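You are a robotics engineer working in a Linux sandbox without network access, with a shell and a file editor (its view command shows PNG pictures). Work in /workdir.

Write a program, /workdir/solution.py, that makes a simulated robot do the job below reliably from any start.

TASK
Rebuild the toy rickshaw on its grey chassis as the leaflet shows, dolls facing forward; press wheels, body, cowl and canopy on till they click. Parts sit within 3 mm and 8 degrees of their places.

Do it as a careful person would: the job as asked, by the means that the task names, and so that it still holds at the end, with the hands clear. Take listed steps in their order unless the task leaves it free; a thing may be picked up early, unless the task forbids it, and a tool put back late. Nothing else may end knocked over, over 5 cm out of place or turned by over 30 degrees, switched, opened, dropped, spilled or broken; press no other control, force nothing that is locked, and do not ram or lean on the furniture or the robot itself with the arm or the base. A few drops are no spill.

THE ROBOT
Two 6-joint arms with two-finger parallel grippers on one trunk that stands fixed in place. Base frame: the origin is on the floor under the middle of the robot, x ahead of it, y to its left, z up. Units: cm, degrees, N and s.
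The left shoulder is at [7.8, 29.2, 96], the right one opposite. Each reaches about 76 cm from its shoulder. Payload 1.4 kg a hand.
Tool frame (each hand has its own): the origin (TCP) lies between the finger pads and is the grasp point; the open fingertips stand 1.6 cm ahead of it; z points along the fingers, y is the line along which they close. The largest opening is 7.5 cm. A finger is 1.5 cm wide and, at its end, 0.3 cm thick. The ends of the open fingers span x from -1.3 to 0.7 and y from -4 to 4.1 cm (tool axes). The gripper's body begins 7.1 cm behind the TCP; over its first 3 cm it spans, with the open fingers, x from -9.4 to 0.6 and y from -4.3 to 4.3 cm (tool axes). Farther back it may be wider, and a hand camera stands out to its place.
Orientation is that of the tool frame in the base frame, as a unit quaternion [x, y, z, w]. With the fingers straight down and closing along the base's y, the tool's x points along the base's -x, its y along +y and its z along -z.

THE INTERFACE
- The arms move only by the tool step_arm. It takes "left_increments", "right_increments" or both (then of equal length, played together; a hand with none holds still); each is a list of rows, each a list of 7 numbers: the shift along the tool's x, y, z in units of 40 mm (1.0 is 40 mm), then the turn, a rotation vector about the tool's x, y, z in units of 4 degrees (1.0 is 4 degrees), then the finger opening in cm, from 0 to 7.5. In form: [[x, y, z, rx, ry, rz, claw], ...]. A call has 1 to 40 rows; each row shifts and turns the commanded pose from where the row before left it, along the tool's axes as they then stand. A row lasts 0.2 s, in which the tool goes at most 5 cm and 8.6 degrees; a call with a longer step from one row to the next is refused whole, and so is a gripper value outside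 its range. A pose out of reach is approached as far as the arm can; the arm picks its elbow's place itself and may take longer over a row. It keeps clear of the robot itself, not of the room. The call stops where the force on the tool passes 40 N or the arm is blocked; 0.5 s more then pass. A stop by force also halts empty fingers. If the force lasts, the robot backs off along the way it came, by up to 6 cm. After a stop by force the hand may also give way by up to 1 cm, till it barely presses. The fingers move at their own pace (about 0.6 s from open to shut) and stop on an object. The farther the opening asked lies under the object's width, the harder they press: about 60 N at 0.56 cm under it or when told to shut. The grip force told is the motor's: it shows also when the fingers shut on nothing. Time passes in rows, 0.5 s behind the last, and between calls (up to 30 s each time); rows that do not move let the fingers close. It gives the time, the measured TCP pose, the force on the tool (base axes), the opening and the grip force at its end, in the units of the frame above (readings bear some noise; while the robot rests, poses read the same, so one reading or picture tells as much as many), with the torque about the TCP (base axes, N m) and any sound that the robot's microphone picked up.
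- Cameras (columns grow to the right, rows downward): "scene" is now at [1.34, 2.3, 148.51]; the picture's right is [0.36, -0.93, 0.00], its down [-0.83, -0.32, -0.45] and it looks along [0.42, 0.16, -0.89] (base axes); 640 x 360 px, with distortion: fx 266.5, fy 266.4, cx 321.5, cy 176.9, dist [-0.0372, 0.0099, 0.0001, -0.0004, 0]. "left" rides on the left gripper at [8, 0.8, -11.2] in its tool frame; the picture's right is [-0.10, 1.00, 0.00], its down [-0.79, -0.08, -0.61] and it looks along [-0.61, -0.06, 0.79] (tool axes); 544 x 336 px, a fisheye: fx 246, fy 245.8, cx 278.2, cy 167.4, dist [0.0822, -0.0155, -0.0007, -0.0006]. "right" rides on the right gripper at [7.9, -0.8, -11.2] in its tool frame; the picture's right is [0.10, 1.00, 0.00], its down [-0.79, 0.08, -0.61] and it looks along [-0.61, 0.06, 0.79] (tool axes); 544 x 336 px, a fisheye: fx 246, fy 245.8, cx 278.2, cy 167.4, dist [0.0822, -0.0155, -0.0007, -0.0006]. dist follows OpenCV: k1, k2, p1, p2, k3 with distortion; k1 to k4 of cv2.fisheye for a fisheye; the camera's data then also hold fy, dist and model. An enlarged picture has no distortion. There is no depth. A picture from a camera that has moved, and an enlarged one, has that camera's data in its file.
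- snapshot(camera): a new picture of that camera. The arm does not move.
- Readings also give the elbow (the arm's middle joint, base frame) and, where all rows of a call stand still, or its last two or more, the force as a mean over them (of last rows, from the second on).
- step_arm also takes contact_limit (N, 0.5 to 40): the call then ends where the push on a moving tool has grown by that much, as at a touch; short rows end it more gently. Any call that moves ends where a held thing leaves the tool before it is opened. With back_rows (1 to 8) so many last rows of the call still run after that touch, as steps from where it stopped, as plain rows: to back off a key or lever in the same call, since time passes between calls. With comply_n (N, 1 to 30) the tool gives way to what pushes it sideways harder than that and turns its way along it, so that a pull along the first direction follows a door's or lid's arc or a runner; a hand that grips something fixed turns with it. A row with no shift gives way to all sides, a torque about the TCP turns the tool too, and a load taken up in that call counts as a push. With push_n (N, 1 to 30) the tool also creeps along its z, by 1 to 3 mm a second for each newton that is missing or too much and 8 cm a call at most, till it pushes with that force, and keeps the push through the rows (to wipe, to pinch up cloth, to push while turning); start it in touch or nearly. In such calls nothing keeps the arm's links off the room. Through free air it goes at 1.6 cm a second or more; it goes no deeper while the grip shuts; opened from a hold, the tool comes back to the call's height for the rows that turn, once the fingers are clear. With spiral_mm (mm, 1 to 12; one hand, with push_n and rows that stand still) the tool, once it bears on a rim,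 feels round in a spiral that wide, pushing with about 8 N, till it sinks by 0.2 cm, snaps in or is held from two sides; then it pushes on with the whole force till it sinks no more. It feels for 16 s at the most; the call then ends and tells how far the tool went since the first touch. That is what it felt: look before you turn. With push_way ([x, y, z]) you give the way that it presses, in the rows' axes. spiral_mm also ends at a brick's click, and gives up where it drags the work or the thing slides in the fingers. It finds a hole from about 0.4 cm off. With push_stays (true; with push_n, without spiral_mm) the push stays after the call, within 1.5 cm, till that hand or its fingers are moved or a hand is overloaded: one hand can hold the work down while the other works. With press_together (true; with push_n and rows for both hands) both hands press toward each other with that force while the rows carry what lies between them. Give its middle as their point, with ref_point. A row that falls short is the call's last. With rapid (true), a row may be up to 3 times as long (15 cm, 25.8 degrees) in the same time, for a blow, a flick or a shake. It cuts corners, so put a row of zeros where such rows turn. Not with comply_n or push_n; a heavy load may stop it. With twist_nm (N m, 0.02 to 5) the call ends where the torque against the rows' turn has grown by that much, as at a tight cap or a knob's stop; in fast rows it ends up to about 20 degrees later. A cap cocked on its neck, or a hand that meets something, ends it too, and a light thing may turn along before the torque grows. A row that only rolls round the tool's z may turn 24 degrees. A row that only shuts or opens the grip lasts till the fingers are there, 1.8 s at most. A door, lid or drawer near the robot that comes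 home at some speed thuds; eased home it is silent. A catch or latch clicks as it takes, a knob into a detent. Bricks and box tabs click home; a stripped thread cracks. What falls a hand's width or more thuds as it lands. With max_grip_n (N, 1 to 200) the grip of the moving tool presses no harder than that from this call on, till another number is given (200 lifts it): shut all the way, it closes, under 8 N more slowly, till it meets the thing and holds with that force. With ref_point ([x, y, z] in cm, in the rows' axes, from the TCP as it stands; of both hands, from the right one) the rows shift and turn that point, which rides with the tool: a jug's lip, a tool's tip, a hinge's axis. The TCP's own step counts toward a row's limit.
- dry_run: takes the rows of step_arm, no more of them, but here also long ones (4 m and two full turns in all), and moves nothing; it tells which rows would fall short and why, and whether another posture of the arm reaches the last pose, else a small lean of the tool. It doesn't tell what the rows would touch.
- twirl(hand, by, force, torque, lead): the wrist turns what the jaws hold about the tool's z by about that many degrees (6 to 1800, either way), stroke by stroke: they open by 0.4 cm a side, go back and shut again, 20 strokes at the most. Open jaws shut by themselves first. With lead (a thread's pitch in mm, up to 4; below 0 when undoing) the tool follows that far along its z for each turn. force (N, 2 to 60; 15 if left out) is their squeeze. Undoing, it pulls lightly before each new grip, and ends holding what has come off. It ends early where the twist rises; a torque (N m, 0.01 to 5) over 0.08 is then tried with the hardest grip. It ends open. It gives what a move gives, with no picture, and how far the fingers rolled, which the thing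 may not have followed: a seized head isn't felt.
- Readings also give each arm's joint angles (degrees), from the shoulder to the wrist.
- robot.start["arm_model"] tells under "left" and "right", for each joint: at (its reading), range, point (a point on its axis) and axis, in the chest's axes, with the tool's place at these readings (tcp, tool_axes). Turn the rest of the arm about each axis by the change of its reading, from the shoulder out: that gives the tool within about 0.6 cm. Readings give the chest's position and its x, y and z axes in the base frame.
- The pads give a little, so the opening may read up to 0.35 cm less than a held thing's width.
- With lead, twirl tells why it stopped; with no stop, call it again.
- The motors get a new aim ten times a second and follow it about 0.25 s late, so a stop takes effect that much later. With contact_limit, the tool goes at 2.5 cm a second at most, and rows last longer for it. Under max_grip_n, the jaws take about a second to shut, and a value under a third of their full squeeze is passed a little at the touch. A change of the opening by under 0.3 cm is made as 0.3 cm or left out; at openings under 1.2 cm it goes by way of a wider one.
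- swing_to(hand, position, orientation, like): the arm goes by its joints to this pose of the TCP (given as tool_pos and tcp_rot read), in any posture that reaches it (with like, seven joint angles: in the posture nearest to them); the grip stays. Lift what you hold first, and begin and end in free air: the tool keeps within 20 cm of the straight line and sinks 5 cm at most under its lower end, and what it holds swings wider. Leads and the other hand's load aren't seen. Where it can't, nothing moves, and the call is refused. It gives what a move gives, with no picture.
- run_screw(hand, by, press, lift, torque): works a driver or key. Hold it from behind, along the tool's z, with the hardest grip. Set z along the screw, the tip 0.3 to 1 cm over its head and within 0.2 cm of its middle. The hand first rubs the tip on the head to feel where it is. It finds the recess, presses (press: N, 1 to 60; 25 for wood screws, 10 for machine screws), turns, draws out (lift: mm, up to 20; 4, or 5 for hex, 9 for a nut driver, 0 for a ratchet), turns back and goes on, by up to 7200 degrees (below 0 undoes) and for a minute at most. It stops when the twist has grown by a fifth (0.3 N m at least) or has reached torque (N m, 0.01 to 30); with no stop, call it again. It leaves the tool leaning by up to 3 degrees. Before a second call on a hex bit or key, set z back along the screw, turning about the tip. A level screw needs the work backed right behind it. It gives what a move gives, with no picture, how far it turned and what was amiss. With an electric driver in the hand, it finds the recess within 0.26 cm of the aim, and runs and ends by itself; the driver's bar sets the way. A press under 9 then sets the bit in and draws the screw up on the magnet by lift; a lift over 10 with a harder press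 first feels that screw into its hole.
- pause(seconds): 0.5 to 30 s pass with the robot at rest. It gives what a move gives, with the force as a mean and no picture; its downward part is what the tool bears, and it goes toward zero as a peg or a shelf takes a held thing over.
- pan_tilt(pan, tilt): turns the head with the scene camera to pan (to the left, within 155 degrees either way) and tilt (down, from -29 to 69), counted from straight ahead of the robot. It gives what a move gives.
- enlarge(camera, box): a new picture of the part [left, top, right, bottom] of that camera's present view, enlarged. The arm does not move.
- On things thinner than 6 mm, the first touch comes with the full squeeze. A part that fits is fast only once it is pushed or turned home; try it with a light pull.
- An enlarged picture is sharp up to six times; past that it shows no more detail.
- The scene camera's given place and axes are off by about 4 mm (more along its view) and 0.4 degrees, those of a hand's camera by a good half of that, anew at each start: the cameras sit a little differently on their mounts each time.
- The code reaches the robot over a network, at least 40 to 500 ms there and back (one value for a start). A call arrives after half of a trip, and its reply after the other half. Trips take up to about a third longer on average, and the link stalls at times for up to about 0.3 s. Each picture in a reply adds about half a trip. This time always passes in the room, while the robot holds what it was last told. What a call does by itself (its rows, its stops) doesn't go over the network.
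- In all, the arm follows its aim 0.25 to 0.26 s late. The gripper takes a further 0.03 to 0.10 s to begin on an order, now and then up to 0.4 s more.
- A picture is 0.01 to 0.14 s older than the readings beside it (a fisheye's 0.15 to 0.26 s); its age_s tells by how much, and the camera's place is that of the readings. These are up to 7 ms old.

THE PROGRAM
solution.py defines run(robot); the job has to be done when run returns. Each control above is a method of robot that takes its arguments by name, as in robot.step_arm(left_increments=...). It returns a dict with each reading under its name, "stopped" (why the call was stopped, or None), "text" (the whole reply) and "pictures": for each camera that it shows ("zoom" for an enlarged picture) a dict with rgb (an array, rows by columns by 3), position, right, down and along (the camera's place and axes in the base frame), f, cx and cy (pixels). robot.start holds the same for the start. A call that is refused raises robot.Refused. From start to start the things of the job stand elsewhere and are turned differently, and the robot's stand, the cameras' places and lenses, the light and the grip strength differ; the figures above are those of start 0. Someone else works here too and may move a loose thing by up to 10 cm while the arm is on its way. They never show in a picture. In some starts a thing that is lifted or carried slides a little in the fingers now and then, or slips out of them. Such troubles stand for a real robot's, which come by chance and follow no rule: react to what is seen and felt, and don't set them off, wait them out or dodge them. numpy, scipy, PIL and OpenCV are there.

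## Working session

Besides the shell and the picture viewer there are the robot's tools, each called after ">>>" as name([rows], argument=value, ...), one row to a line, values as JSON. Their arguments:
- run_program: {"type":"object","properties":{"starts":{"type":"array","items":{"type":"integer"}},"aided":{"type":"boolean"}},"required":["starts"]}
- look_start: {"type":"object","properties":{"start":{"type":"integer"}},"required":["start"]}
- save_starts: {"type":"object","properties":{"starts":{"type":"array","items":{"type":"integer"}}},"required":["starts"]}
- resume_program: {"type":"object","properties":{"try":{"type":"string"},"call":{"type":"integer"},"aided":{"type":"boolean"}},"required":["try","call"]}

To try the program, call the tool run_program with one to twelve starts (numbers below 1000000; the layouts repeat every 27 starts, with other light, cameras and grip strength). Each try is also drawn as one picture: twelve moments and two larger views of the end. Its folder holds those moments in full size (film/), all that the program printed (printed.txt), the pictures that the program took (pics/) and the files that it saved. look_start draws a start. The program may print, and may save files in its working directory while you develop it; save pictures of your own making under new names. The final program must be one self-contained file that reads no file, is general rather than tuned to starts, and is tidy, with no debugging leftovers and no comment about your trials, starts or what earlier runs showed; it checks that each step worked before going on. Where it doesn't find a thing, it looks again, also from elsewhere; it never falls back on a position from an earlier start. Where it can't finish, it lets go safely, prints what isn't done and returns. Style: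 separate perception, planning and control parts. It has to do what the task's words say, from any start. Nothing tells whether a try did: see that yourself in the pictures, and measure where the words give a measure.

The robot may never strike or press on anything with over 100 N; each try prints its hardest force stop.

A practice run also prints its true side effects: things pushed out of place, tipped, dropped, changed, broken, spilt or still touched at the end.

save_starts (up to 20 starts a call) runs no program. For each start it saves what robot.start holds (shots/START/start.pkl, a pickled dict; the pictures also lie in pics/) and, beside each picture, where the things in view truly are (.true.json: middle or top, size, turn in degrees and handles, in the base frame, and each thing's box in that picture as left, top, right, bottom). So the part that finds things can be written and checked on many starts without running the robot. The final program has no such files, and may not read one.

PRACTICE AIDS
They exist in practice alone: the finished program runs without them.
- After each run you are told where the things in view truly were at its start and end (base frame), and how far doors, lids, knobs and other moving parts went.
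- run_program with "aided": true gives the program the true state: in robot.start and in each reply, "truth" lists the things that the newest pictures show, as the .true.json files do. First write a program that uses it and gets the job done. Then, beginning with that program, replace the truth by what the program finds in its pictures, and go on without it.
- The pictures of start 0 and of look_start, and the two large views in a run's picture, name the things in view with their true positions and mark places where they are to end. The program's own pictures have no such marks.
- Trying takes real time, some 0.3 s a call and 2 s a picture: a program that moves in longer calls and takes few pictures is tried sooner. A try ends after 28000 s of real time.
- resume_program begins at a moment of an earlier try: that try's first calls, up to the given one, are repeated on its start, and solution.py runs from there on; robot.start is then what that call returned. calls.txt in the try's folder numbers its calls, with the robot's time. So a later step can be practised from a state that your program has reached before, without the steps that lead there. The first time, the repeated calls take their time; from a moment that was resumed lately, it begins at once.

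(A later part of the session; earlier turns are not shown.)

```bash
cd /workdir; cat src/geo.py src/kin.py src/shapes.py src/parts.py
```

```text
import numpy as np
from scipy.spatial.transform import Rotation

SKEW = np.array([np.cross(np.eye(3), axis) for axis in np.eye(3)]).reshape(3, 9)
UP = np.array([0.0, 0.0, 1.0])


def norm(v):
    return np.linalg.norm(v, axis=-1)


def unit(v):
    v = np.asarray(v, float)
    return v / (norm(v)[..., None] + 1e-12)


def direction(axis):
    return np.eye(3)["xyz".index(axis)] if isinstance(axis, str) else unit(axis)


def skew(v):
    return (v @ SKEW).reshape(*np.shape(v), 3)


def rot(vector):
    """The rotation matrix of a rotation vector in radians. Like most helpers here, it also takes stacks."""
    vector = np.asarray(vector, float)
    angle = norm(vector)[..., None, None] + 1e-12
    k = skew(vector) / angle
    return np.eye(3) + np.sin(angle) * k + (1 - np.cos(angle)) * k @ k


def rotvec(matrix):
    return Rotation.from_matrix(matrix[:3, :3]).as_rotvec()


def pose(position=(0, 0, 0), axes=np.eye(3)):
    t = np.zeros((*np.broadcast_shapes(np.shape(position)[:-1], np.shape(axes)[:-2]), 4, 4))
    t[..., :3, :3], t[..., :3, 3], t[..., 3, 3] = axes, position, 1
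    return t


def shift(x=0.0, y=0.0, z=0.0):
    return pose((x, y, z))


def turn(axis, degrees):
    return pose(axes=rot(direction(axis) * np.radians(degrees)[..., None]))


def inv(t):
    return pose(-np.einsum("...ji,...j->...i", t[..., :3, :3], t[..., :3, 3]), t[..., :3, :3].swapaxes(-1, -2))


def apply(t, points):
    points = np.asarray(points, float)
    return points @ t[..., :3, :3].swapaxes(-1, -2) + (t[..., :3, 3] if points.ndim == 1 else t[..., None, :3, 3])


def angle_to(a, b):
    """The angle in degrees between two directions."""
    return np.degrees(np.arccos(np.clip(np.sum(unit(a) * unit(b), -1), -1, 1)))


def angle_between(a, b):
    """The angle in degrees between the orientations of two poses."""
    return np.degrees(np.arccos(np.clip((np.sum(a[..., :3, :3] * b[..., :3, :3], (-1, -2)) - 1) / 2, -1, 1)))


def blend(a, b, s):
    return pose(a[:3, 3] + s * (b[:3, 3] - a[:3, 3]), a[:3, :3] @ rot(s * rotvec(inv(a) @ b)))


def frame_along(z, y):
    """Axes with this z, and with y as near to the given direction as can be."""
    z = unit(z)
    x = unit(np.cross(y, z))
    return np.stack([x, np.cross(z, x), np.broadcast_to(z, x.shape)], -1)


def heading(v):
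    return np.degrees(np.arctan2(v[..., 1], v[..., 0]))


def wrap(degrees, period=360.0):
    return (degrees + period / 2) % period - period / 2


def orthonormal(matrix):
    u, _, v = np.linalg.svd(matrix)
    return u @ v


def adjoint(t):
    matrix = np.zeros((6, 6))
    matrix[:3, :3] = matrix[3:, 3:] = t[:3, :3]
    matrix[:3, 3:] = skew(t[:3, 3]) @ t[:3, :3]
    return matrix


def twist_pose(twist):
    return pose(twist[:3], rot(twist[3:]))


def pose_twist(t):
    return np.r_[t[:3, 3], rotvec(t)]


def spread(cm, degrees, at=None):
    """The covariance of a pose with these standard deviations along and about its axes, or those of frame `at`."""
    covariance = np.diag(np.r_[np.broadcast_to(cm, 3), np.radians(np.broadcast_to(degrees, 3))] ** 2)
    return covariance if at is None else adjoint(at) @ covariance @ adjoint(at).T
import numpy as np
from geo import *

JOINTS = [0, 1, 3, 4, 5, 6]


class Chain:
    """The kinematics of one arm, as its motors read it. Joint angles are in degrees; stacks are welcome."""

    def __init__(self, start, side):
        model = start["arm_model"][side]
        chest = pose(start["chest position"], orthonormal(np.array(start["chest axes"]).T))
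        self.home = np.array(model["at"])[JOINTS]
        self.limits = np.array(model["range"])[JOINTS]
        self.points = apply(chest, np.array(model["point"])[JOINTS])
        self.axes = unit(np.array(model["axis"])[JOINTS] @ chest[:3, :3].T)
        self.tool = chest @ pose(model["tcp"], orthonormal(np.array(model["tool_axes"]).T))
        self.base = self.points[0]
        wrist = self.points[5] + self.axes[5] * (self.axes[5] @ (self.points[4] - self.points[5]))
        self.wrist_in_tool = apply(inv(self.tool), wrist)
        self.outward = unit((wrist - self.base) * [1, 1, 0])
        self.sideways = np.cross(UP, self.outward)
        plane = [(p - self.base) @ self.outward + 1j * p[2] for p in (*self.points[1:4], wrist)]
        self.shoulder, self.links = plane[0], np.diff(plane)
        self.signs = np.sign([self.axes[0][2], *(-self.axes[1:4] @ self.sideways)])

    def forward(self, q):
        """The tool's pose, and a point on each joint's axis and its direction."""
        turns = rot(self.axes * np.radians(q - self.home)[..., None])
        steps = pose(self.points - np.einsum("...kij,kj->...ki", turns, self.points), turns)
        for joint in range(1, 6):
            steps[..., joint, :, :] = steps[..., joint - 1, :, :] @ steps[..., joint, :, :]
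        points, axes = (np.einsum("...kij,kj->...ki", steps[..., :3, :3], v) for v in (self.points, self.axes))
        return steps[..., 5, :, :] @ self.tool, points + steps[..., :3, 3], axes

    def pose(self, q):
        return self.forward(q)[0]

    def inverse(self, target):
        """The elbow-up joint angles of a pose, whatever the joints' ranges; out of reach, the arm is straight."""
        wrist = apply(target, self.wrist_in_tool) - self.base * [1, 1, 0]
        swing = np.radians(heading(wrist) - heading(self.outward))
        axes = rot(-swing[..., None] * UP) @ target[..., :3, :3]
        last = np.exp(1j * np.arctan2(axes[..., 2, 2], axes[..., 2] @ self.outward))
        upper, fore, hand = np.abs(self.links)
        span = norm(wrist[..., :2]) + 1j * wrist[..., 2] - last * hand - self.shoulder
        length = np.clip(abs(span), abs(upper - fore) + 0.01, upper + fore - 0.01)
        span *= length / abs(span)
        elbow = span / length * upper * np.exp(1j * np.arccos((upper ** 2 + length ** 2 - fore ** 2) / (2 * upper * length)))
        pitches = np.angle(np.stack([elbow, span - elbow, last], -1) / self.links)
        turns = [swing, *np.moveaxis(np.diff(pitches, prepend=0), -1, 0)]
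        turns = [angle * sign for angle, sign in zip(turns, self.signs)]
        axes = rot(self.sideways * pitches[..., 2:]) @ axes
        for joint, column in ((4, 2), (5, 0)):
            first, now = self.tool[:3, column], axes[..., column]
            turns.append(np.arctan2(now @ np.cross(self.axes[joint], first), now @ first))
            axes = rot(-self.axes[joint] * turns[-1][..., None]) @ axes
        middle = self.limits.mean(1)
        return middle + wrap(self.home + np.degrees(np.stack(turns, -1)) - middle)

    def leeway(self, q):
        """How many degrees the nearest joint is from its end. A nearly straight elbow counts as an end, and so does
        a wrist that is nearly locked."""
        bend = np.degrees(np.angle(self.links[0] / self.links[1])) - self.signs[2] * (q[..., 2] - self.home[2])
        ends = np.minimum(q - self.limits[:, 0], self.limits[:, 1] - q) - [0, 0, 0, 0, 12, 0]
        return np.minimum(ends.min(-1), bend - 15)

    def weight_torques(self, q):
        """Roughly what the arm's own weight puts on each joint, in N m."""
        t, points, axes = self.forward(q)
        places = [points[1], points[1:3].mean(0), points[2:4].mean(0), points[4], points[5], apply(t, (-4, 0, -10))]
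        levers = np.triu(np.tile([0, 14, 10, 4.5, 4, 7.5], (6, 1)))[..., None] * (places - points[:, None])
        return np.sum(np.cross(UP, levers.sum(1)) * axes, 1) / 100
import functools
import numpy as np
from scipy.spatial import ConvexHull
from geo import *

COLOURS = dict(
    table=(195, 190, 180), floor=(195, 190, 180), paper=(200, 195, 180), grey=(110, 108, 108), black=(32, 32, 32), finger=(38, 38, 38), hole=(10, 10, 10),
    steel=(120, 120, 120), lead=(75, 73, 73), red=(150, 35, 32), brown=(88, 48, 28), orange=(205, 110, 25),
    blue=(42, 65, 135), strap=(165, 155, 130), green=(40, 100, 40), pink=(160, 75, 95), skin=(160, 105, 60),
    hair=(38, 32, 28), yellow=(170, 130, 15), lamp=(150, 145, 125), wood=(140, 105, 60), hub=(105, 105, 105))


class Solid:
    """A convex piece of one colour: the hull of some points, swollen by a rounding radius."""

    def __init__(self, points, colour, radius=0.0, trust=1.0):
        self.points, self.colour, self.radius, self.trust = np.asarray(points, float), colour, radius, trust

    def moved(self, t):
        return Solid(apply(t, self.points), self.colour, self.radius, self.trust)


def box(x, y, z, colour, radius=0.0, trust=1.0):
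    spans = [(-s, s) if np.isscalar(s) else sorted(s) for s in (x, y, z)]
    x, y, z = [(low + radius, high - radius) for low, high in spans]
    return Solid([(a, b, c) for a in x for b in y for c in z], colour, radius, trust)


def slab(outline, y, colour, radius=0.0, trust=1.0):
    """An outline in the x-z plane, drawn out along y."""
    return Solid([(a, b, c) for a, c in outline for b in ((-y, y) if np.isscalar(y) else y)], colour, radius, trust)


def lathe(profile, colour, at=(0, 0, 0), axis="z", sides=20, trust=1.0):
    """A profile of (radius, height) pairs, turned about an axis."""
    angles = np.arange(sides) * 2 * np.pi / sides
    swell = 1 + (1 - np.cos(np.pi / sides)) * 0.6
    points = np.array([(r * swell * np.cos(a), r * swell * np.sin(a), h) for r, h in profile for a in angles])
    order = dict(x=[2, 0, 1], y=[1, 2, 0], z=[0, 1, 2])[axis]
    return Solid(points[:, order] + at, colour, trust=trust)


def mirrored(*solids):
    return [*solids, *(s.moved(np.diag([1.0, -1, 1, 1])) for s in solids)]


class Shape:
    """Solids made ready for sight tests (face planes) and for fitting (points along the edges).
    `alike` tells in how many ways it can be turned about z with no change to be seen (0: in any way);
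    `pinches` are (middle, axis, width, cost) of the places where two fingers can hold it."""

    def __init__(self, solids, pinches=(), alike=1, round_=False, spacing=0.2):
        self.solids, self.pinches, self.alike, self.round = solids, pinches, alike, round_
        self.hulls = [ConvexHull(solid.points) for solid in solids]
        planes, starts, rows = [], [], []
        for index, (solid, hull) in enumerate(zip(solids, self.hulls)):
            faces = hull.equations
            if solid.radius > 0.05:
                bevels = (faces[:, None] + faces[hull.neighbors]).reshape(-1, 4)
                faces = np.vstack([faces, bevels / norm(bevels[:, :3])[:, None]])
            faces = faces[np.unique(faces.round(4), axis=0, return_index=True)[1]]
            starts.append(sum(map(len, planes)))
            planes.append(faces - [0, 0, 0, solid.radius])
            if solid.trust > 0:
                rows += [(*row, index) for row in self._edge_points(hull, spacing)]
        self.planes, self.starts = np.vstack(planes).astype(np.float32), np.array(starts)
        rows = np.array(rows).reshape(-1, 14)
        self.point, self.tangent, self.face_a, self.face_b = (rows[:, i:i + 3] for i in (0, 3, 6, 9))
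        self.length, self.owner = rows[:, 12], rows[:, 13].astype(int)
        self.radius = np.array([s.radius for s in solids])[self.owner]
        self.trust = np.array([s.trust for s in solids])[self.owner]
        self.sharp = (np.sum(self.face_a * self.face_b, 1) < 0.65) & (self.radius < 0.04)
        self.colours = np.array([COLOURS[s.colour] for s in solids], float)
        self.unseen = np.array([s.colour == "floor" for s in solids])
        for out, along in ((self.face_a, self.face_b), (self.face_b, self.face_a)):
            beyond = self._heights(self.point + 0.06 * out - 0.03 * along)
            same = np.all(self.colours[:, None] == self.colours[self.owner], 2)
            self.sharp &= ~np.any((beyond < 0) & same, 0)
        corners = np.vstack([s.points + s.radius * way for s in solids for way in (*np.eye(3), *-np.eye(3))])
        self.corners = corners[ConvexHull(corners).vertices]
        self.low, self.high = corners.min(0), corners.max(0)
        self.middle, self.reach = (self.low + self.high) / 2, norm(self.high - self.low) / 2

    @staticmethod
    def _edge_points(hull, spacing):
        for face, neighbours in enumerate(hull.neighbors):
            for corner, other in enumerate(neighbours):
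                a, b = hull.equations[face, :3], hull.equations[other, :3]
                if other < face or a @ b > 0.9999:
                    continue
                start, end = hull.points[np.delete(hull.simplices[face], corner)]
                length = norm(end - start)
                count = max(1, int(round(length / spacing)))
                for s in (np.arange(count) + 0.5) / count:
                    yield (*(start + s * (end - start)), *((end - start) / length), *a, *b, length / count)

    def joined(self, other, t):
        return Shape([*self.solids, *(solid.moved(t) for solid in other.solids)], self.pinches)

    def cast(self, origin, rays):
        """Distance along each unit ray to the first solid that it meets (inf if none), and that solid."""
        depth, solid = np.full(len(rays), np.inf), np.zeros(len(rays), int)
        to_middle = self.middle - origin
        along = rays @ to_middle
        near = np.flatnonzero(to_middle @ to_middle - along ** 2 < self.reach ** 2)
        if len(near):
            height = (self.planes[:, :3] @ origin + self.planes[:, 3]).astype(np.float32)[:, None]
            slope = self.planes[:, :3] @ rays[near].T.astype(np.float32)
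            slope[slope == 0] = 1e-9
            crossing = -height / slope
            enter = np.maximum.reduceat(np.where(slope < 0, crossing, 0), self.starts)
            leave = np.minimum.reduceat(np.where(slope > 0, crossing, np.inf), self.starts)
            enter[(enter >= leave) | (enter <= 0) | self.unseen[:, None]] = np.inf
            solid[near] = enter.argmin(0)
            depth[near] = enter.min(0)
        return depth, solid

    def _heights(self, points):
        return np.maximum.reduceat(self.planes[:, :3] @ points.T.astype(np.float32) + self.planes[:, 3:], self.starts)

    def gap(self, t, spheres, most=2.0):
        """For each set of spheres (x, y, z, radius), at least how far it is from the shape at pose `t`."""
        points, radii = (spheres[..., :3] - t[:3, 3]) @ t[:3, :3], spheres[..., 3]
        gaps = norm(np.maximum(np.abs(points - self.middle) - (self.high - self.middle), 0)) - radii
        near = gaps < most
        if near.any():
            exact = self._heights(points[near]).min(0) - radii[near]
            gaps[near] = np.where(gaps[near] > -radii[near], np.maximum(gaps[near], exact), exact)
        return np.minimum(gaps.min(-1), most)

    def skin(self):
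        """Some points of the surface, as spheres."""
        points = np.vstack([self.point[::1 + len(self.point) // 110], self.corners[::1 + len(self.corners) // 40]])
        return np.column_stack([points, np.zeros(len(points))])

    def balance(self):
        """The centre of its weight."""
        return np.average([s.points.mean(0) for s in self.solids], 0, [hull.volume for hull in self.hulls])

    def steadiness(self, down):
        """By how many degrees it can be tipped, lying with this direction down, before it falls."""
        points = (self.corners - self.balance) @ frame_along(down, (0.1, 1, 0.2))
        height = points[:, 2].max()
        feet = points[points[:, 2] > height - 0.04, :2]
        return np.degrees(np.arctan2(-ConvexHull(feet, qhull_options="QJ").equations[:, 2].max(), height)) if len(feet) > 2 else 0.0

    def rests(self):
        """The poses in which it can lie over the origin on the plane z = 0, each with its steadiness."""
        downs = [-UP, UP, (1, 0, 0), (-1, 0, 0)] if self.round else [-UP, *ConvexHull(self.corners).equations[:, :3]]
        found = []
        for steadiness, down in sorted(((self.steadiness(down), down) for down in map(unit, downs)), key=lambda e: -e[0]):
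            lying = self.round and down[2] == 0
            if (steadiness > 2.5 or lying) and all(angle_to(down, -t[2, :3]) > 12 for t, _ in found):
                t = pose(axes=frame_along(-down, (0, 1, 0) if abs(down[1]) < 0.8 else UP).T)
                found.append((shift(*-apply(t, self.middle)[:2], (self.corners @ down).max()) @ t, max(steadiness, 8 * lying)))
        return found
import functools
from shapes import *


def peg(x, y, low, top, colour):
    return lathe([(0.29, low), (0.29, top - 0.15), (0.18, top)], colour, (x, y, 0), sides=12)


def stub(x, inner, outer):
    return lathe([(0.25, inner), (0.25, outer - 0.12), (0.16, outer)], "steel", (x, 0, 0.7), "y", 12, 0.3)


def bevelled(x, y, z, colour, bevel=0.15):
    """A key that narrows at its top."""
    return Solid([*box(x, y, (z[0], z[1] - bevel), colour).points,
                  *box((x[0] + bevel, x[1] - bevel), y - bevel, z, colour).points], colour)


def arch(x, z, inner, outer, y, colour):
    angles = np.radians(np.linspace(25, 155, 7))
    return [slab([(x + r * np.cos(a), z + r * np.sin(a)) for a in pair for r in (inner, outer)], y, colour)
            for pair in zip(angles, angles[1:])]


def dome(radius, low, colour, at, axis="z", rings=7, sides=20, trust=1.0):
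    """The part of a ball that lies more than `low` beyond its middle."""
    angles = np.linspace(np.arcsin(low / radius), 1.53, rings)
    return lathe(zip(radius * np.cos(angles), radius * np.sin(angles)), colour, at, axis, sides, trust)


def doll(colour):
    head = (0, 0, 3.235)
    return Shape([lathe([(0.86, 0), (0.89, 0.3), (0.89, 1.8), (0.67, 2.3), (0.3, 2.55)], colour, sides=24),
                  dome(0.825, -0.8, "skin", head, rings=12), dome(0.85, 0.41, "hair", head, rings=5),
                  dome(0.845, -0.16, "hair", head, "x").moved(turn("z", 180)),
                  *mirrored(dome(0.107, -0.09, "hair", (0.72, 0.28, 3.3), "x", 4, 6, 0.5))], across(1.2, 1.78, 0), round_=True)


def across(height, width, cost):
    """Pinches from all sides of something round."""
    return [((0, 0, height), (np.cos(a), np.sin(a), 0), width, cost) for a in np.radians(range(0, 180, 30))]


CHASSIS = Shape([
    box((0, 12.9), 2.5, (0, 1.2), "grey", 0.03), box((12.9, 15.5), 0.365, (0.02, 1.2), "black"),
    box((-0.28, 0), 2.38, (0.28, 0.81), "black"), bevelled((8.5, 9.27), 0.84, (1.2, 1.93), "grey"),
    *mirrored(stub(2.82, 2.5, 3.3), stub(14.73, 0.365, 1.19), peg(3.52, 1.3, 1.2, 2, "grey"), peg(12.01, 1.3, 1.2, 2, "grey"))],
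    [((x, 0, 0.6), "y", 5.0, abs(x - 7.5) / 4) for x in (1.0, 4.8, 6.0, 7.2, 8.6, 10.2, 11.6)])
WHEEL = Shape([lathe([(1.55, 0), (1.7, 0.22), (1.7, 0.87), (1.55, 1.02)], "black", sides=32),
               lathe([(1.1, 0.9), (1.1, 1.025)], "hub", sides=24, trust=0.5),
               lathe([(0.3, -0.005), (0.3, 0.1)], "hole", sides=12, trust=0.7)],
              across(0.55, 3.4, 0), alike=0, round_=True)
BODY = Shape([
    box(3.5, 2.5, (0, 0.9), "black"), box((-3.5, -3.14), 2.5, (0.9, 3.2), "black"),
    box((3.15, 3.5), 2.5, (0.9, 2.4), "black"), box((-3.76, -3.5), 2.76, (2.45, 2.7), "black"),
    box((-0.09, 0.21), 0.8, (0.9, 1.5), "black"), box((-3.53, -3.5), 1.02, (1.04, 1.79), "yellow"),
    *mirrored(slab([(-3.5, 0.9), (-3.5, 3.2), (0.81, 3.2), (1.41, 2.0), (1.41, 0.9)], (2.14, 2.5), "black"),
              slab([(1.41, 0.9), (1.41, 1.37), (3.15, 2.4), (3.5, 2.4), (3.5, 0.9)], (2.14, 2.5), "black"),
              box((-3.5, 0.6), (2.5, 2.76), (2.45, 2.7), "black"), *arch(-0.7, -0.485, 2.02, 2.24, (2.5, 3.71), "black"),
              box((-3.56, -3.5), (1.4, 2.25), (1.15, 2.0), "red"))],
    [((-0.3, 0, 2.57), "y", 5.52, 0), ((2.7, 0, 0.9), "y", 5.0, 2), ((3.325, 0, 1.8), "x", 0.35, 3),
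     ((-3.2, 1.9, 1.6), "z", 3.2, 4), ((-3.2, -1.9, 1.6), "z", 3.2, 4)])
COWL = Shape([
    box((-1.5, 0.9), 2.5, (0, 2.68), "black"), lathe([(0.29, 2.66), (0.29, 2.685)], "hole", (-0.9, 0, 0), sides=12),
    *mirrored(lathe([(0.425, 0.9), (0.34, 1.03), (0.13, 1.09)], "lamp", (0, 2.01, 1.975), "x", 12)),
    slab([(0.9, 1.48), (0.9, 1.77), (2.53, 1.87), (3.72, 1.57), (4.19, 1.18)], 1.59, "orange")],
    [((-0.2, 0, 1.6), "y", 5.0, 0), ((-0.3, 0, 2.3), "x", 2.4, 2), *(((-0.3, y, 1.34), "z", 2.68, 2) for y in (-1.7, 0, 1.7))])
SEAT = Shape([box(1.2, 1.49, (0, 1.99), "brown", 0.08), box((-1.49, -1.11), 1.49, (0.92, 3.2), "brown", 0.12),
              peg(0, 0, 1.99, 2.79, "brown")],
             [((-0.1, 0, 1.4), "y", 2.98, 0), ((-0.15, 0, 1.5), "x", 2.69, 1), ((-1.3, 0, 2.7), "x", 0.38, 3)])
BENCH = Shape([box((-1.83, 1.06), 2.05, (0, 1.3), "red", 0.16), box((-1.83, -1.12), 2.05, (1.27, 4.03), "red", 0.22),
               peg(0, 0, 1.3, 2.09, "red")],
              [((-1.475, 0, 3.2), "y", 4.1, 0), ((-0.4, 0, 0.65), "y", 4.1, 0.5), ((-1.475, 0, 3.2), "x", 0.71, 0.5),
               ((0, 1.3, 0.65), "z", 1.3, 2), ((0, -1.3, 0.65), "z", 1.3, 2)])
HANDLEBAR = Shape([lathe([(0.15, -0.9), (0.235, -0.77), (0.235, 0)], "steel", sides=12, trust=0.5),
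                   lathe([(0.48, 0), (0.48, 1.19)], "lead"), lathe([(0.315, -1.7), (0.315, 1.7)], "lead", (0, 0, 1.47), "y", 12)],
                  [*(((x, 0, 1.47), "y", 3.4, 0.5 + 5 * abs(x)) for x in (-0.15, 0, 0.15)), ((0, 0, 1.5), "x", 0.62, 1.5),
                   ((0, 0, 0.65), "x", 0.96, 0), ((0, 0, 0.55), "y", 0.96, 1.5), ((0, 0, 0.44), "z", 2.68, 3),
                   *(((0, y, 1.47), "z", 0.62, abs(y)) for y in (-1.5, -1.15, 1.15, 1.5))], alike=2)
DRIVER, PASSENGER = doll("green"), doll("pink")
QUARTER = np.radians(np.linspace(0, 90, 6))


def roof_rib(x, low, top):
    return [(x, side * y, z) for side in (-1, 1)
            for y, z in [(2.85, low), *zip(1.98 + 0.87 * np.cos(QUARTER), top - 0.69 + 0.69 * np.sin(QUARTER))]]


def screen_frame(low, top, y):
    return slab([(6.6 - 0.107 * z - back, z) for z in (low, top) for back in (0, 0.54)], y, "orange")


CANOPY = Shape([
    Solid([*(p for a in QUARTER for p in roof_rib(-5.13 - 1.47 * np.cos(a), 4, 4.54 + 1.07 * np.sin(a))),
           *roof_rib(-2.55, 4, 5.61)], "orange"),
    Solid([*roof_rib(-2.55, 4.8, 5.61), *roof_rib(4.9, 4.8, 5.61), *roof_rib(6.17, 4.69, 5.42)], "orange"),
    box((-6.6, -6.35), 2.6, (0, 4), "orange"), box((-6.62, -6.6), 1.4, (2.17, 3.57), "lead"),
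    screen_frame(0, 0.67, 2.13), screen_frame(4.52, 5, 2.13), bevelled((-2.65, -0.85), 0.4, (5.61, 6.4), "orange"),
    *mirrored(box((-6.6, -2.55), (2.6, 2.85), (0, 4), "orange"), screen_frame(0, 5, (2.13, 2.5)))],
    [((-1.0, 0, 4.85), "y", 5.65, 0.5), ((-3.2, 0, 4.0), "y", 5.65, 0), ((2.5, 0, 4.85), "y", 5.65, 2),
     ((-4.3, 1.7, 2.8), "z", 5.61, 3), ((-4.3, -1.7, 2.8), "z", 5.61, 3)])
SUITCASE = Shape([box(1.9, 1.3, (0, 1.59), "blue", 0.1), box((1.24, 1.58), 1.315, (0.06, 1.62), "strap"),
                  box((-1.58, -1.24), 1.315, (0.06, 1.62), "strap")],
                 [((0, 0, 0.85), "y", 2.6, 0), ((0, 0, 0.85), "x", 3.8, 0.3), ((0, 0, 0.795), "z", 1.59, 1)], alike=2)
BLOCK = Shape([box(0.9, 0.9, (0, 1.2), "wood")], alike=4)
LEAFLET = Shape([slab([(-9.65, 0), (9.65, 0), (0, 26.5)], 21, "paper")], spacing=1.0)
TRAY_FLOOR = 0.4
TRAY = Shape([box(15.4, 10.9, (0, TRAY_FLOOR), "floor", trust=0), *mirrored(box(15.5, (10.6, 11), (0, 1.5), "table")),
              box((15.1, 15.5), 11, (0, 1.5), "table"), box((-15.5, -15.1), 11, (0, 1.5), "table")], alike=2, spacing=1.0)

FINGER_SECTIONS = [  # z; then x and the inner and outer y of the front edge; then those of the back edge
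    (1.52, 0.5, 0, 0.05, -0.25, 0.05, 0.1), (1.3, 0.65, 0, 0.25, -0.54, 0, 0.27), (0, 0.68, 0, 0.44, -1.7, 0, 0.49),
    (-1.5, 0.66, 0, 0.73, -3.06, 0.08, 0.76), (-3, 0.67, 0.16, 1.34, -4.39, 0.17, 1.41),
    (-4.5, 0.66, 0.21, 1.97, -6.18, 0.32, 1.66), (-6.2, 0.66, 0.43, 2.58, -9.14, 0.3, 1.5)]


@functools.lru_cache(maxsize=64)
def gripper(width):
    """The hand at an opening, in the tool frame."""
    rings = [[(xf, width / 2 + a, z), (xf, width / 2 + b, z), (xb, width / 2 + c, z), (xb, width / 2 + d, z)]
             for z, xf, a, b, xb, c, d in FINGER_SECTIONS]
    pieces = [Solid(a + b, "finger", trust=float(a[0][2] > -2)) for a, b in zip(rings, rings[1:])]
    return Shape([*mirrored(*pieces), box((-9.4, 0.7), 5.5, (-10, -6.2), "finger", trust=0)], spacing=0.3)
```

```bash
cd /workdir; cat src/vision.py src/belief.py
```

```text
import functools
import cv2
import numpy as np
from scipy.ndimage import gaussian_filter1d, grey_dilation, maximum_filter1d
from geo import *
from shapes import *


def tones(rgb):
    """Lightness and two colour differences, on a scale that shadows change little."""
    r, g, b = np.moveaxis(np.log(np.asarray(rgb, np.float32) + 40), -1, 0)
    return np.stack([(r + g + b) / 3, (r - g) * 0.9, (b - g) * 0.9], -1)


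class Picture:
    """A camera picture with its lens; `pose` is the camera's place as the robot reads it."""

    def __init__(self, data):
        self.rgb = data["rgb"]
        self.pose = pose(data["position"], orthonormal(np.array([data["right"], data["down"], data["along"]]).T))
        self.focal = np.array([data["f"], data.get("fy", data["f"])])
        self.centre = np.array([data["cx"], data["cy"]])
        self.fisheye = np.asarray(data["dist"]) if data.get("model") == "fisheye" else None
        self.size = np.array(self.rgb.shape[1::-1])
        self.tones, self.blurs = tones(cv2.GaussianBlur(self.rgb.astype(np.float32), (0, 0), 0.6)), {}

    def _bend(self, angle):
        return angle * (1 + sum(k * angle ** (2 * i + 2) for i, k in enumerate(self.fisheye)))

    def pixels(self, points):
        """Pixels of points given in the camera's frame."""
        if self.fisheye is None:
            return points[..., :2] / np.maximum(points[..., 2:], 1e-3) * self.focal + self.centre
        out = np.linalg.norm(points[..., :2], axis=-1, keepdims=True) + 1e-9
        angle = np.minimum(np.arctan2(out, points[..., 2:]), 1.7)
        return points[..., :2] / out * self._bend(angle) * self.focal + self.centre

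    def rays(self, pixels):
        """Unit rays, in the camera's frame, through pixels."""
        flat = (np.asarray(pixels, float) - self.centre) / self.focal
        if self.fisheye is None:
            return unit(np.concatenate([flat, np.ones_like(flat[..., :1])], -1))
        bent = np.linalg.norm(flat, axis=-1, keepdims=True) + 1e-9
        angles = np.linspace(0, 1.6, 400)
        angle = np.interp(bent, self._bend(angles), angles)
        return np.concatenate([flat / bent * np.sin(angle), np.cos(angle)], -1)

    def blurred(self, pixels):
        level = int(round(2 * np.log2(max(pixels, 0.5))))
        if level not in self.blurs:
            self.blurs[level] = cv2.GaussianBlur(self.tones, (0, 0), 2 ** (level / 2))
        return self.blurs[level]

    def inside(self, pixels, margin=2):
        return np.all((pixels > margin) & (pixels < self.size - 1 - margin), -1)

    def sample(self, pixels, image=None):
        pixels = pixels.astype(np.float32)
        return cv2.remap(self.tones if image is None else image, pixels[..., 0], pixels[..., 1], cv2.INTER_LINEAR,
                         borderMode=cv2.BORDER_REPLICATE)


def first_hits(placed, rays):
    """Depth and colour of what each ray from the camera meets; `placed` holds (shape, pose in the camera)."""
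    depth, colour = np.full(len(rays), np.inf), np.tile(np.array(COLOURS["table"], float), (len(rays), 1))
    for shape, t in placed:
        hit, solid = shape.cast(inv(t)[:3, 3], rays @ t[:3, :3])
        nearer = hit < depth
        depth[nearer], colour[nearer] = hit[nearer], shape.colours[solid[nearer]]
    return depth, colour


CLEAR_EDGE = 0.45  # the rating from which an edge counts in full


class Outline:
    """The edges of a shape that a picture should show, and how well the picture shows an edge beside each."""

    def __init__(self, picture, shape, t, others=(), most=420):
        point = apply(t, shape.point)
        ray = unit(point)
        local = ray @ t[:3, :3]
        facing_a, facing_b = -np.sum(shape.face_a * local, 1), -np.sum(shape.face_b * local, 1)
        rim = facing_a * facing_b < 0
        index = np.flatnonzero(rim | (shape.sharp & (facing_a > 0) & (facing_b > 0)))
        across = np.cross(shape.tangent[index], local[index])
        weight = np.linalg.norm(across, axis=1) * shape.length[index] * shape.trust[index]
        across = unit(across)
        across *= np.where(np.sum(across * (shape.face_a + shape.face_b)[index], 1) < 0, -1, 1)[:, None]
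        normal = across @ t[:3, :3].T
        point = point[index] + normal * shape.radius[index, None]
        keep = np.flatnonzero(picture.inside(picture.pixels(point), 4) & (point[:, 2] > 1) & (weight > 0.01))
        if len(keep) > 2 * most:
            weight *= len(keep) / (2 * most)
            keep = keep[np.linspace(0, len(keep) - 1, 2 * most).astype(int)]
        index, point, normal, weight = index[keep], point[keep], normal[keep], weight[keep]
        distance = np.linalg.norm(point, axis=1)
        rays = unit(np.vstack([point + 0.045 * normal, point - 0.045 * normal]))
        depth, colour = first_hits([(shape, t), *others], rays)
        depth = depth.reshape(2, -1) - distance
        contrast = -np.diff(tones(colour).reshape(2, -1, 3), axis=0)[0]
        distinct = np.linalg.norm(contrast, axis=1) > 0.25
        rim = rim[index]
        seen = (depth[0] > np.where(rim, -0.03, -0.25)) & (depth[1] > -0.45) & (depth[1] < 0.45)
        seen &= distinct | ~rim | (depth[0] > 0.15)
        glancing = rim & shape.sharp[index] & (np.maximum(facing_a, facing_b)[index] < 0.25)
        weight *= np.where(distinct, 1.0, 0.3) * np.where(glancing, 0.4, 1.0)
        self.index, self.weight, self.distinct, self.rim = index[seen], weight[seen], distinct[seen], rim[seen]
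        self.point, self.normal, self.contrast = point[seen], normal[seen], contrast[seen]
        self.local_point, self.local_normal = apply(inv(t), self.point), self.normal @ t[:3, :3]
        self.slopes = np.hstack([self.local_normal, np.cross(self.local_point, self.local_normal) * [1, 1, shape.alike > 0]])
        self.picture = picture
        self.pixel = picture.pixels(self.point)
        tangent = unit(picture.pixels(self.point + 0.01 * np.cross(self.normal, unit(self.point))) - self.pixel)
        outward = (picture.pixels(self.point + 0.01 * self.normal) - self.pixel) / 0.01
        outward -= tangent * np.sum(outward * tangent, 1, keepdims=True)
        self.scale = np.linalg.norm(outward, axis=1)
        self.tangent, self.outward = tangent, unit(outward)

    def __len__(self):
        return len(self.index)

    def doubt(self, covariance):
        """By how many cm the outline may be off if the pose has this covariance."""
        return np.sqrt(np.average(np.sum(self.slopes @ covariance * self.slopes, 1), weights=self.weight))

    def search(self, span):
        """Rates each step, up to `span` pixels to both sides of each point, as a place for its edge."""
        self.span = span = int(np.ceil(span)) + 3
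        steps = np.arange(-span, span + 1)
        line = self.pixel[:, None] + steps[:, None] * self.outward[:, None]
        width = np.clip(0.07 * np.median(self.scale), 1.0, 3.0)
        strips = [self.picture.sample(line + s * width * self.tangent[:, None]) for s in (-1, 0, 1)]
        slope = gaussian_filter1d(sum(strips) / 3, 0.9, axis=1, order=1, mode="nearest")
        plain = np.linalg.norm(slope, axis=2)
        signed = np.einsum("nsc,nc->ns", slope, unit(self.contrast))
        doubt = np.interp(np.linalg.norm(self.contrast, axis=1), [0.25, 0.5, 0.9], [1.0, 0.7, 0.25])
        strength = np.maximum(signed, doubt[:, None] * plain)
        askew = np.linalg.norm(strips[2] - strips[0], axis=2) / (2 * width)
        clear = np.maximum(strength - 0.8 * askew - 0.004, 0)
        full = 0.012 + 0.03 * np.sum(self.contrast ** 2, 1, keepdims=True)
        peak = strength >= maximum_filter1d(strength, 3, axis=1)
        self.rating = np.where(peak & self.picture.inside(line, 1), clear / (clear + full), 0)
        self.rating[:, [0, -1]] = 0
        bend = np.minimum(np.roll(strength, 1, 1) + np.roll(strength, -1, 1) - 2 * strength, -1e-9)
        self.place = steps + np.clip((np.roll(strength, 1, 1) - np.roll(strength, -1, 1)) / (2 * bend), -0.5, 0.5)
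        return self

    def offsets(self, t):
        """How many pixels outward each edge point lies if the shape stands at `t`."""
        moved = apply(t, self.local_point)
        return np.sum((self.picture.pixels(moved) - self.pixel) * self.outward, 1)

    def match(self, offsets, slack):
        """For each point, the way in pixels to its likeliest edge, and that edge's merit."""
        gap = self.place - offsets[:, None]
        merit = self.rating ** 2 * np.exp(-0.5 * (gap / slack) ** 2)
        best = merit.argmax(1)[:, None]
        return np.take_along_axis(gap, best, 1)[:, 0], np.take_along_axis(merit, best, 1)[:, 0]

    def likeness(self, poses, slack):
        """For each pose, how well the colours `slack` cm within and beyond the outline differ as they should."""
        chosen = np.flatnonzero(self.distinct)
        chosen = chosen[::1 + len(chosen) // 70]
        points = self.local_point[chosen] + np.multiply.outer((slack, -slack), self.local_normal[chosen])
        pixels = self.picture.pixels(apply(poses.astype(np.float32), points.reshape(-1, 3).astype(np.float32)))
        beyond, within = np.split(self.picture.sample(pixels, self.picture.blurred(0.4 * slack * np.median(self.scale))), 2, 1)
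        contrast, weight = self.contrast[chosen], self.weight[chosen]
        found = np.einsum("mnc,nc->mn", beyond - within, unit(contrast).astype(np.float32))
        return found / (np.abs(found) + 0.3 * norm(contrast)) @ weight / (weight.sum() + 1e-9)

    def agreement(self, t=None):
        """The share of the outline that has an edge right on it."""
        gap = self.place - (0 if t is None else self.offsets(t)[:, None])
        slack = np.maximum(1.2, 0.04 * self.scale)[:, None]
        found = np.max(np.minimum(self.rating / CLEAR_EDGE, 1) * (np.abs(gap) < slack), 1)
        return float(self.weight @ found / (self.weight.sum() + 1e-9))


SCATTER = np.vstack([np.zeros(6), np.random.default_rng(0).normal(size=(1999, 6))])


def scan(outline, shape, guess, covariance, count):
    """Tries ever nearer poses about a guess; gives the one whose colours look most like the picture, and how like."""
    middle = pose(shape.middle)
    root = np.linalg.cholesky(adjoint(inv(middle)) @ covariance @ adjoint(inv(middle)).T + 1e-10 * np.eye(6))
    best = np.zeros((1, 6))
    for slack, width, share in ((0.3, 1.4, 1), (0.2, 0.45, 3), (0.12, 0.15, 5)):
        tries = np.resize(best, (count // share, 6)) + width * SCATTER[:count // share]
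        twists = tries @ root.T
        poses = guess @ middle @ pose(twists[:, :3], rot(twists[:, 3:])) @ inv(middle)
        merit = outline.likeness(poses, slack) - 0.004 * np.sum(tries ** 2, 1)
        best = tries[np.argsort(-merit)[:6]]
    return poses[merit.argmax()], merit.max()


def alignments(outline, covariance):
    """A few small and unlike twists of a shape that bring much of its outline onto edges of the picture."""
    doubt, scale = outline.doubt(covariance), np.median(outline.scale)
    root = np.linalg.cholesky(covariance + 1e-10 * np.eye(6)) * min(1, 0.3 / doubt)
    outline.search(np.clip(3.2 * doubt, 0.15, 1) * scale)
    slopes = (outline.slopes * outline.scale[:, None] @ root).astype(np.float32)
    weight, steps = outline.weight / outline.weight.sum(), outline.rating.shape[1]
    best = np.zeros((1, 6))
    for slack, width, count, kept in ((0.09, 1.3, 2000, 8), (0.06, 0.35, 1000, 8), (0.04, 0.12, 660, 3)):
        reach = max(1, slack * scale)
        bell = -0.5 * (np.arange(-int(2.5 * reach), int(2.5 * reach) + 1) / reach) ** 2
        found = np.exp(grey_dilation(np.log(np.minimum(outline.rating / CLEAR_EDGE, 1) + 1e-9), structure=bell[None]))
        found[:, [0, -1]] = 0
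        tries = np.resize(best, (count, 6)) + width * SCATTER[:count]
        offsets = tries.astype(np.float32) @ slopes.T
        places = np.clip((offsets + outline.span + 0.5).astype(np.int32), 0, steps - 1) + steps * np.arange(len(found))
        merit = found.ravel()[places] @ weight - 0.004 * np.sum(tries ** 2, 1)
        order, chosen = np.argsort(-merit)[:300], []
        while len(order) and len(chosen) < kept:
            chosen.append(order[0])
            order = order[(offsets[order] - offsets[order[0]]) ** 2 @ weight > (0.07 * scale) ** 2]
        best = tries[chosen]
    return best[merit[chosen] > merit.max() - 0.08] @ root.T


class Fit:
    """The pose near `start` that suits both a shape's edges in a picture and a guess with its covariance."""

    def __init__(self, picture, shape, guess, covariance, others, start, slack):
        self.picture, self.shape, self.guess, self.others = picture, shape, guess, others
        self.pose, self.information, self.stiffness = start, np.zeros((6, 6)), np.linalg.inv(covariance)
        for slack in np.geomspace(slack, 0.042, 2 + (slack > 0.13)):
            self._settle(slack)

    def _settle(self, slack):
        outline = Outline(self.picture, self.shape, self.pose, self.others)
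        self.extent, self.agreement = outline.weight.sum(), 0.0
        if len(outline) < 6:
            return
        scale = np.median(outline.scale)
        outline.search(max(3.0, 2.5 * slack * scale))
        slopes = np.column_stack([outline.slopes, outline.rim]) * outline.scale[:, None]
        swelling = 0.0
        for narrowing in (1.0, 0.8, 0.6, 0.5, 0.4):
            reach = max(0.9, narrowing * slack * scale)
            gap, merit = outline.match(outline.offsets(self.pose) + swelling * slopes[:, 6], reach)
            weight = merit * outline.weight / (0.3 + (0.012 * scale) ** 2 + 0.1 * reach ** 2)
            normal, pull = (slopes.T * weight) @ slopes, slopes.T @ (weight * gap)
            firmness = 1 / (0.012 ** 2 + (0.3 / scale) ** 2)
            normal[6, 6] += firmness
            pull[6] -= firmness * swelling
            self.information = normal[:6, :6] - np.outer(normal[6, :6], normal[6, :6]) / normal[6, 6]
            normal[:6, :6] += self.stiffness
            pull[:6] -= self.stiffness @ self.twist
            step = np.linalg.solve(normal, pull)
            self.pose, swelling = self.pose @ twist_pose(step[:6]), swelling + step[6]
        self.agreement = outline.agreement(self.pose)

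    @property
    def twist(self):
        return pose_twist(inv(self.guess) @ self.pose)

    @property
    def surprise(self):
        """How many standard deviations the fit lies from the guess."""
        return float(np.sqrt(self.twist @ self.stiffness @ self.twist))

    @property
    def merit(self):
        return self.agreement - 0.004 * self.surprise ** 2


def best_fit(picture, shape, guess, covariance, others):
    """The best of the fits that begin at the guess, where the colours point, and where nearby edges do."""
    fit = functools.partial(Fit, picture, shape, guess, covariance, others)
    outline = Outline(picture, shape, guess, others, 130)
    doubt = outline.doubt(covariance) if len(outline) > 5 else 0
    slack = np.clip(2 * doubt, 0.1, 0.22)
    fits = [fit(guess, slack)]

    def best():
        return max((each for each in fits if each.extent >= 0.7 * fits[0].extent), key=lambda each: each.merit)

    if fits[0].agreement < 0.9 and doubt > 0.1 and outline.distinct.sum() > 8:
        fits.append(fit(scan(outline, shape, guess, covariance, 2000 if doubt > 0.25 else 600)[0], slack))
    if best().agreement < 0.9 and doubt > 0.03:
        near = best().pose if doubt > 0.3 else guess
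        outline = Outline(picture, shape, near, others, 130)
        if len(outline) > 5:
            fits += [fit(near @ twist_pose(twist), 0.1) for twist in alignments(outline, covariance)]
    return best()
import numpy as np
from geo import *
from vision import *


class Belief:
    """One Gaussian over the errors of the arms, the cameras and the things: an extended Kalman filter."""

    def __init__(self):
        self.nodes, self.covariance = [], np.zeros((0, 0))

    def enrol(self, node, covariance):
        start, size = len(self.covariance), len(covariance)
        self.covariance = np.pad(self.covariance, (0, size))
        self.covariance[start:, start:] = covariance
        self.nodes.append(node)
        return slice(start, start + size)

    def slope(self, a, b):
        """How the pose of `b` as seen from `a` (None: the room) changes with the errors, in the axes of `b`."""
        return b.slope() if a is None else b.slope() - adjoint(inv(b.pose) @ a.pose) @ a.slope()

    def doubt(self, a, b):
        slope = self.slope(a, b)
        return slope @ self.covariance @ slope.T

    def _correct(self, a, b, at, target, noise, information):
        """Moves frame `at` on `b` toward `target` in `a`, as far as the covariances and `noise` let it."""
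        total = np.zeros(len(self.covariance))
        for _ in range(3):
            slope = adjoint(inv(at)) @ self.slope(a, b)
            shared = self.covariance @ slope.T
            prior = slope @ shared + noise
            miss = pose_twist(inv(b.pose @ at) @ (target if a is None else a.pose @ target))
            step = shared @ np.linalg.solve(prior, miss + slope @ total) - total
            for node in self.nodes:
                node.nudge(step[node.span])
            total += step
        weight = np.linalg.inv(prior) if information is None else np.linalg.solve(np.eye(6) + information @ prior,
                                                                                  information)
        self.covariance -= shared @ weight @ shared.T
        self.covariance = (self.covariance + self.covariance.T) / 2

    def tell(self, a, b, expected, cm, degrees, at=np.eye(4)):
        """Takes in that frame `at` on `b` lies at `expected` in `a`, within these spreads."""
        self._correct(a, b, at, expected, spread(cm, degrees), None)

    def absorb(self, camera, thing, fit):
        self._correct(camera, thing, np.eye(4), fit.pose, FIT_NOISE, fit.information)


FIT_NOISE = spread(0.012, 0.2)


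class Frame:
    """A pose that is fixed to a parent (None: the room) and known only within some spread."""

    def __init__(self, belief, parent, local, cm, degrees):
        self.belief, self.parent, self.local = belief, parent, local
        self.span = belief.enrol(self, spread(cm, degrees))

    @property
    def pose(self):
        return self.local if self.parent is None else self.parent.pose @ self.local

    def slope(self):
        slope = np.zeros((6, len(self.belief.covariance)))
        if self.parent is not None:
            slope = adjoint(inv(self.local)) @ self.parent.slope()
        slope[:, self.span] += np.eye(6)
        return slope

    def nudge(self, step):
        self.local = self.local @ twist_pose(step)

    def attach(self, parent):
        """From now on it moves with `parent`."""
        change = np.eye(len(self.belief.covariance))
        change[self.span] = self.belief.slope(parent, self)
        self.belief.covariance = change @ self.belief.covariance @ change.T
        self.parent, self.local = parent, self.pose if parent is None else inv(parent.pose) @ self.pose

    def loosen(self, covariance):
        """It may have moved by so much."""
        self.belief.covariance[self.span, self.span] += covariance

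    def place(self, parent, local, covariance):
        """Forgets what was known and starts from a new guess."""
        self.belief.covariance[self.span] = self.belief.covariance[:, self.span] = 0
        self.parent, self.local = parent, local
        self.loosen(covariance)


class Wrist:
    """The true pose of a tool. It differs from the read one by each joint's offset, its give under the arm's weight
    and its play, and by a wobble. Play and wobble are forgotten as the arm moves on."""

    OFFSET, GIVE, PLAY = [1.5, 1.5, 1.5, 2, 2, 3], [0, 0.1, 0.1, 0.4, 0.4, 0.4], [0.09, 0.04, 0.04, 0.08, 0.13, 0.13]
    VARIANCE = np.r_[np.radians([*OFFSET, *GIVE, *PLAY]) ** 2, np.diag(spread(0.08, 0.3))]

    def __init__(self, belief, chain, read, joints):
        self.belief, self.chain, self.read, self.joints = belief, chain, read, joints
        self.errors = np.zeros(24)
        self.span = belief.enrol(self, np.diag(self.VARIANCE))
        self.nudge(0)

    def offsets(self, joints):
        return np.degrees(self.errors[:6] + self.errors[6:12] * self.chain.weight_torques(joints))

    def nudge(self, step):
        self.errors = self.errors + step
        self.true_joints = self.joints + self.offsets(self.joints) + np.degrees(self.errors[12:18])
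        error = inv(self.chain.pose(self.joints)) @ self.chain.pose(self.true_joints)
        self.pose = self.read @ error @ twist_pose(self.errors[18:])

    def slope(self):
        tool, points, axes = self.chain.forward(self.true_joints)
        turns = np.hstack([np.cross(axes, tool[:3, 3] - points) @ tool[:3, :3], axes @ tool[:3, :3]]).T
        slope = np.zeros((6, len(self.belief.covariance)))
        slope[:, self.span] = np.hstack([turns, turns * self.chain.weight_torques(self.joints), turns, np.eye(6)])
        return slope

    def _kept(self, read, joints):
        """The shares of the errors that are left after a move to these readings."""
        way = np.linalg.norm(read[:3, 3] - self.read[:3, 3]) / 30 + angle_between(read, self.read) / 60
        stirred = min(0.3, 10 * way)
        return np.r_[np.ones(12), np.exp(-np.abs(joints - self.joints) / 0.25 - stirred), np.full(6, np.exp(-way - 0.002))]

    def as_read(self, goal):
        """What the motors will read when the tool truly stands at `goal`."""
        joints = self.chain.inverse(goal)
        joints = joints - self.offsets(joints)
        left = self.errors * self._kept(goal @ inv(self.pose) @ self.read, joints)
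        error = inv(self.chain.pose(joints)) @ self.chain.pose(joints + self.offsets(joints) + np.degrees(left[12:18]))
        return goal @ inv(error @ twist_pose(left[18:]))

    def moved_to(self, read, joints):
        kept = self._kept(read, joints)
        self.read, self.joints = read, joints
        self.forget(kept)

    def forget(self, kept):
        covariance = self.belief.covariance
        covariance[self.span] *= kept[:, None]
        covariance[:, self.span] *= kept
        covariance[self.span, self.span] += np.diag((1 - kept ** 2) * self.VARIANCE)
        self.nudge(self.errors * (kept - 1))

    def loosen(self, cm, degrees):
        """A load may have bent the arm by so much more than its motors tell."""
        wobble = slice(self.span.stop - 6, self.span.stop)
        self.belief.covariance[wobble, wobble] += spread(cm, degrees)
```

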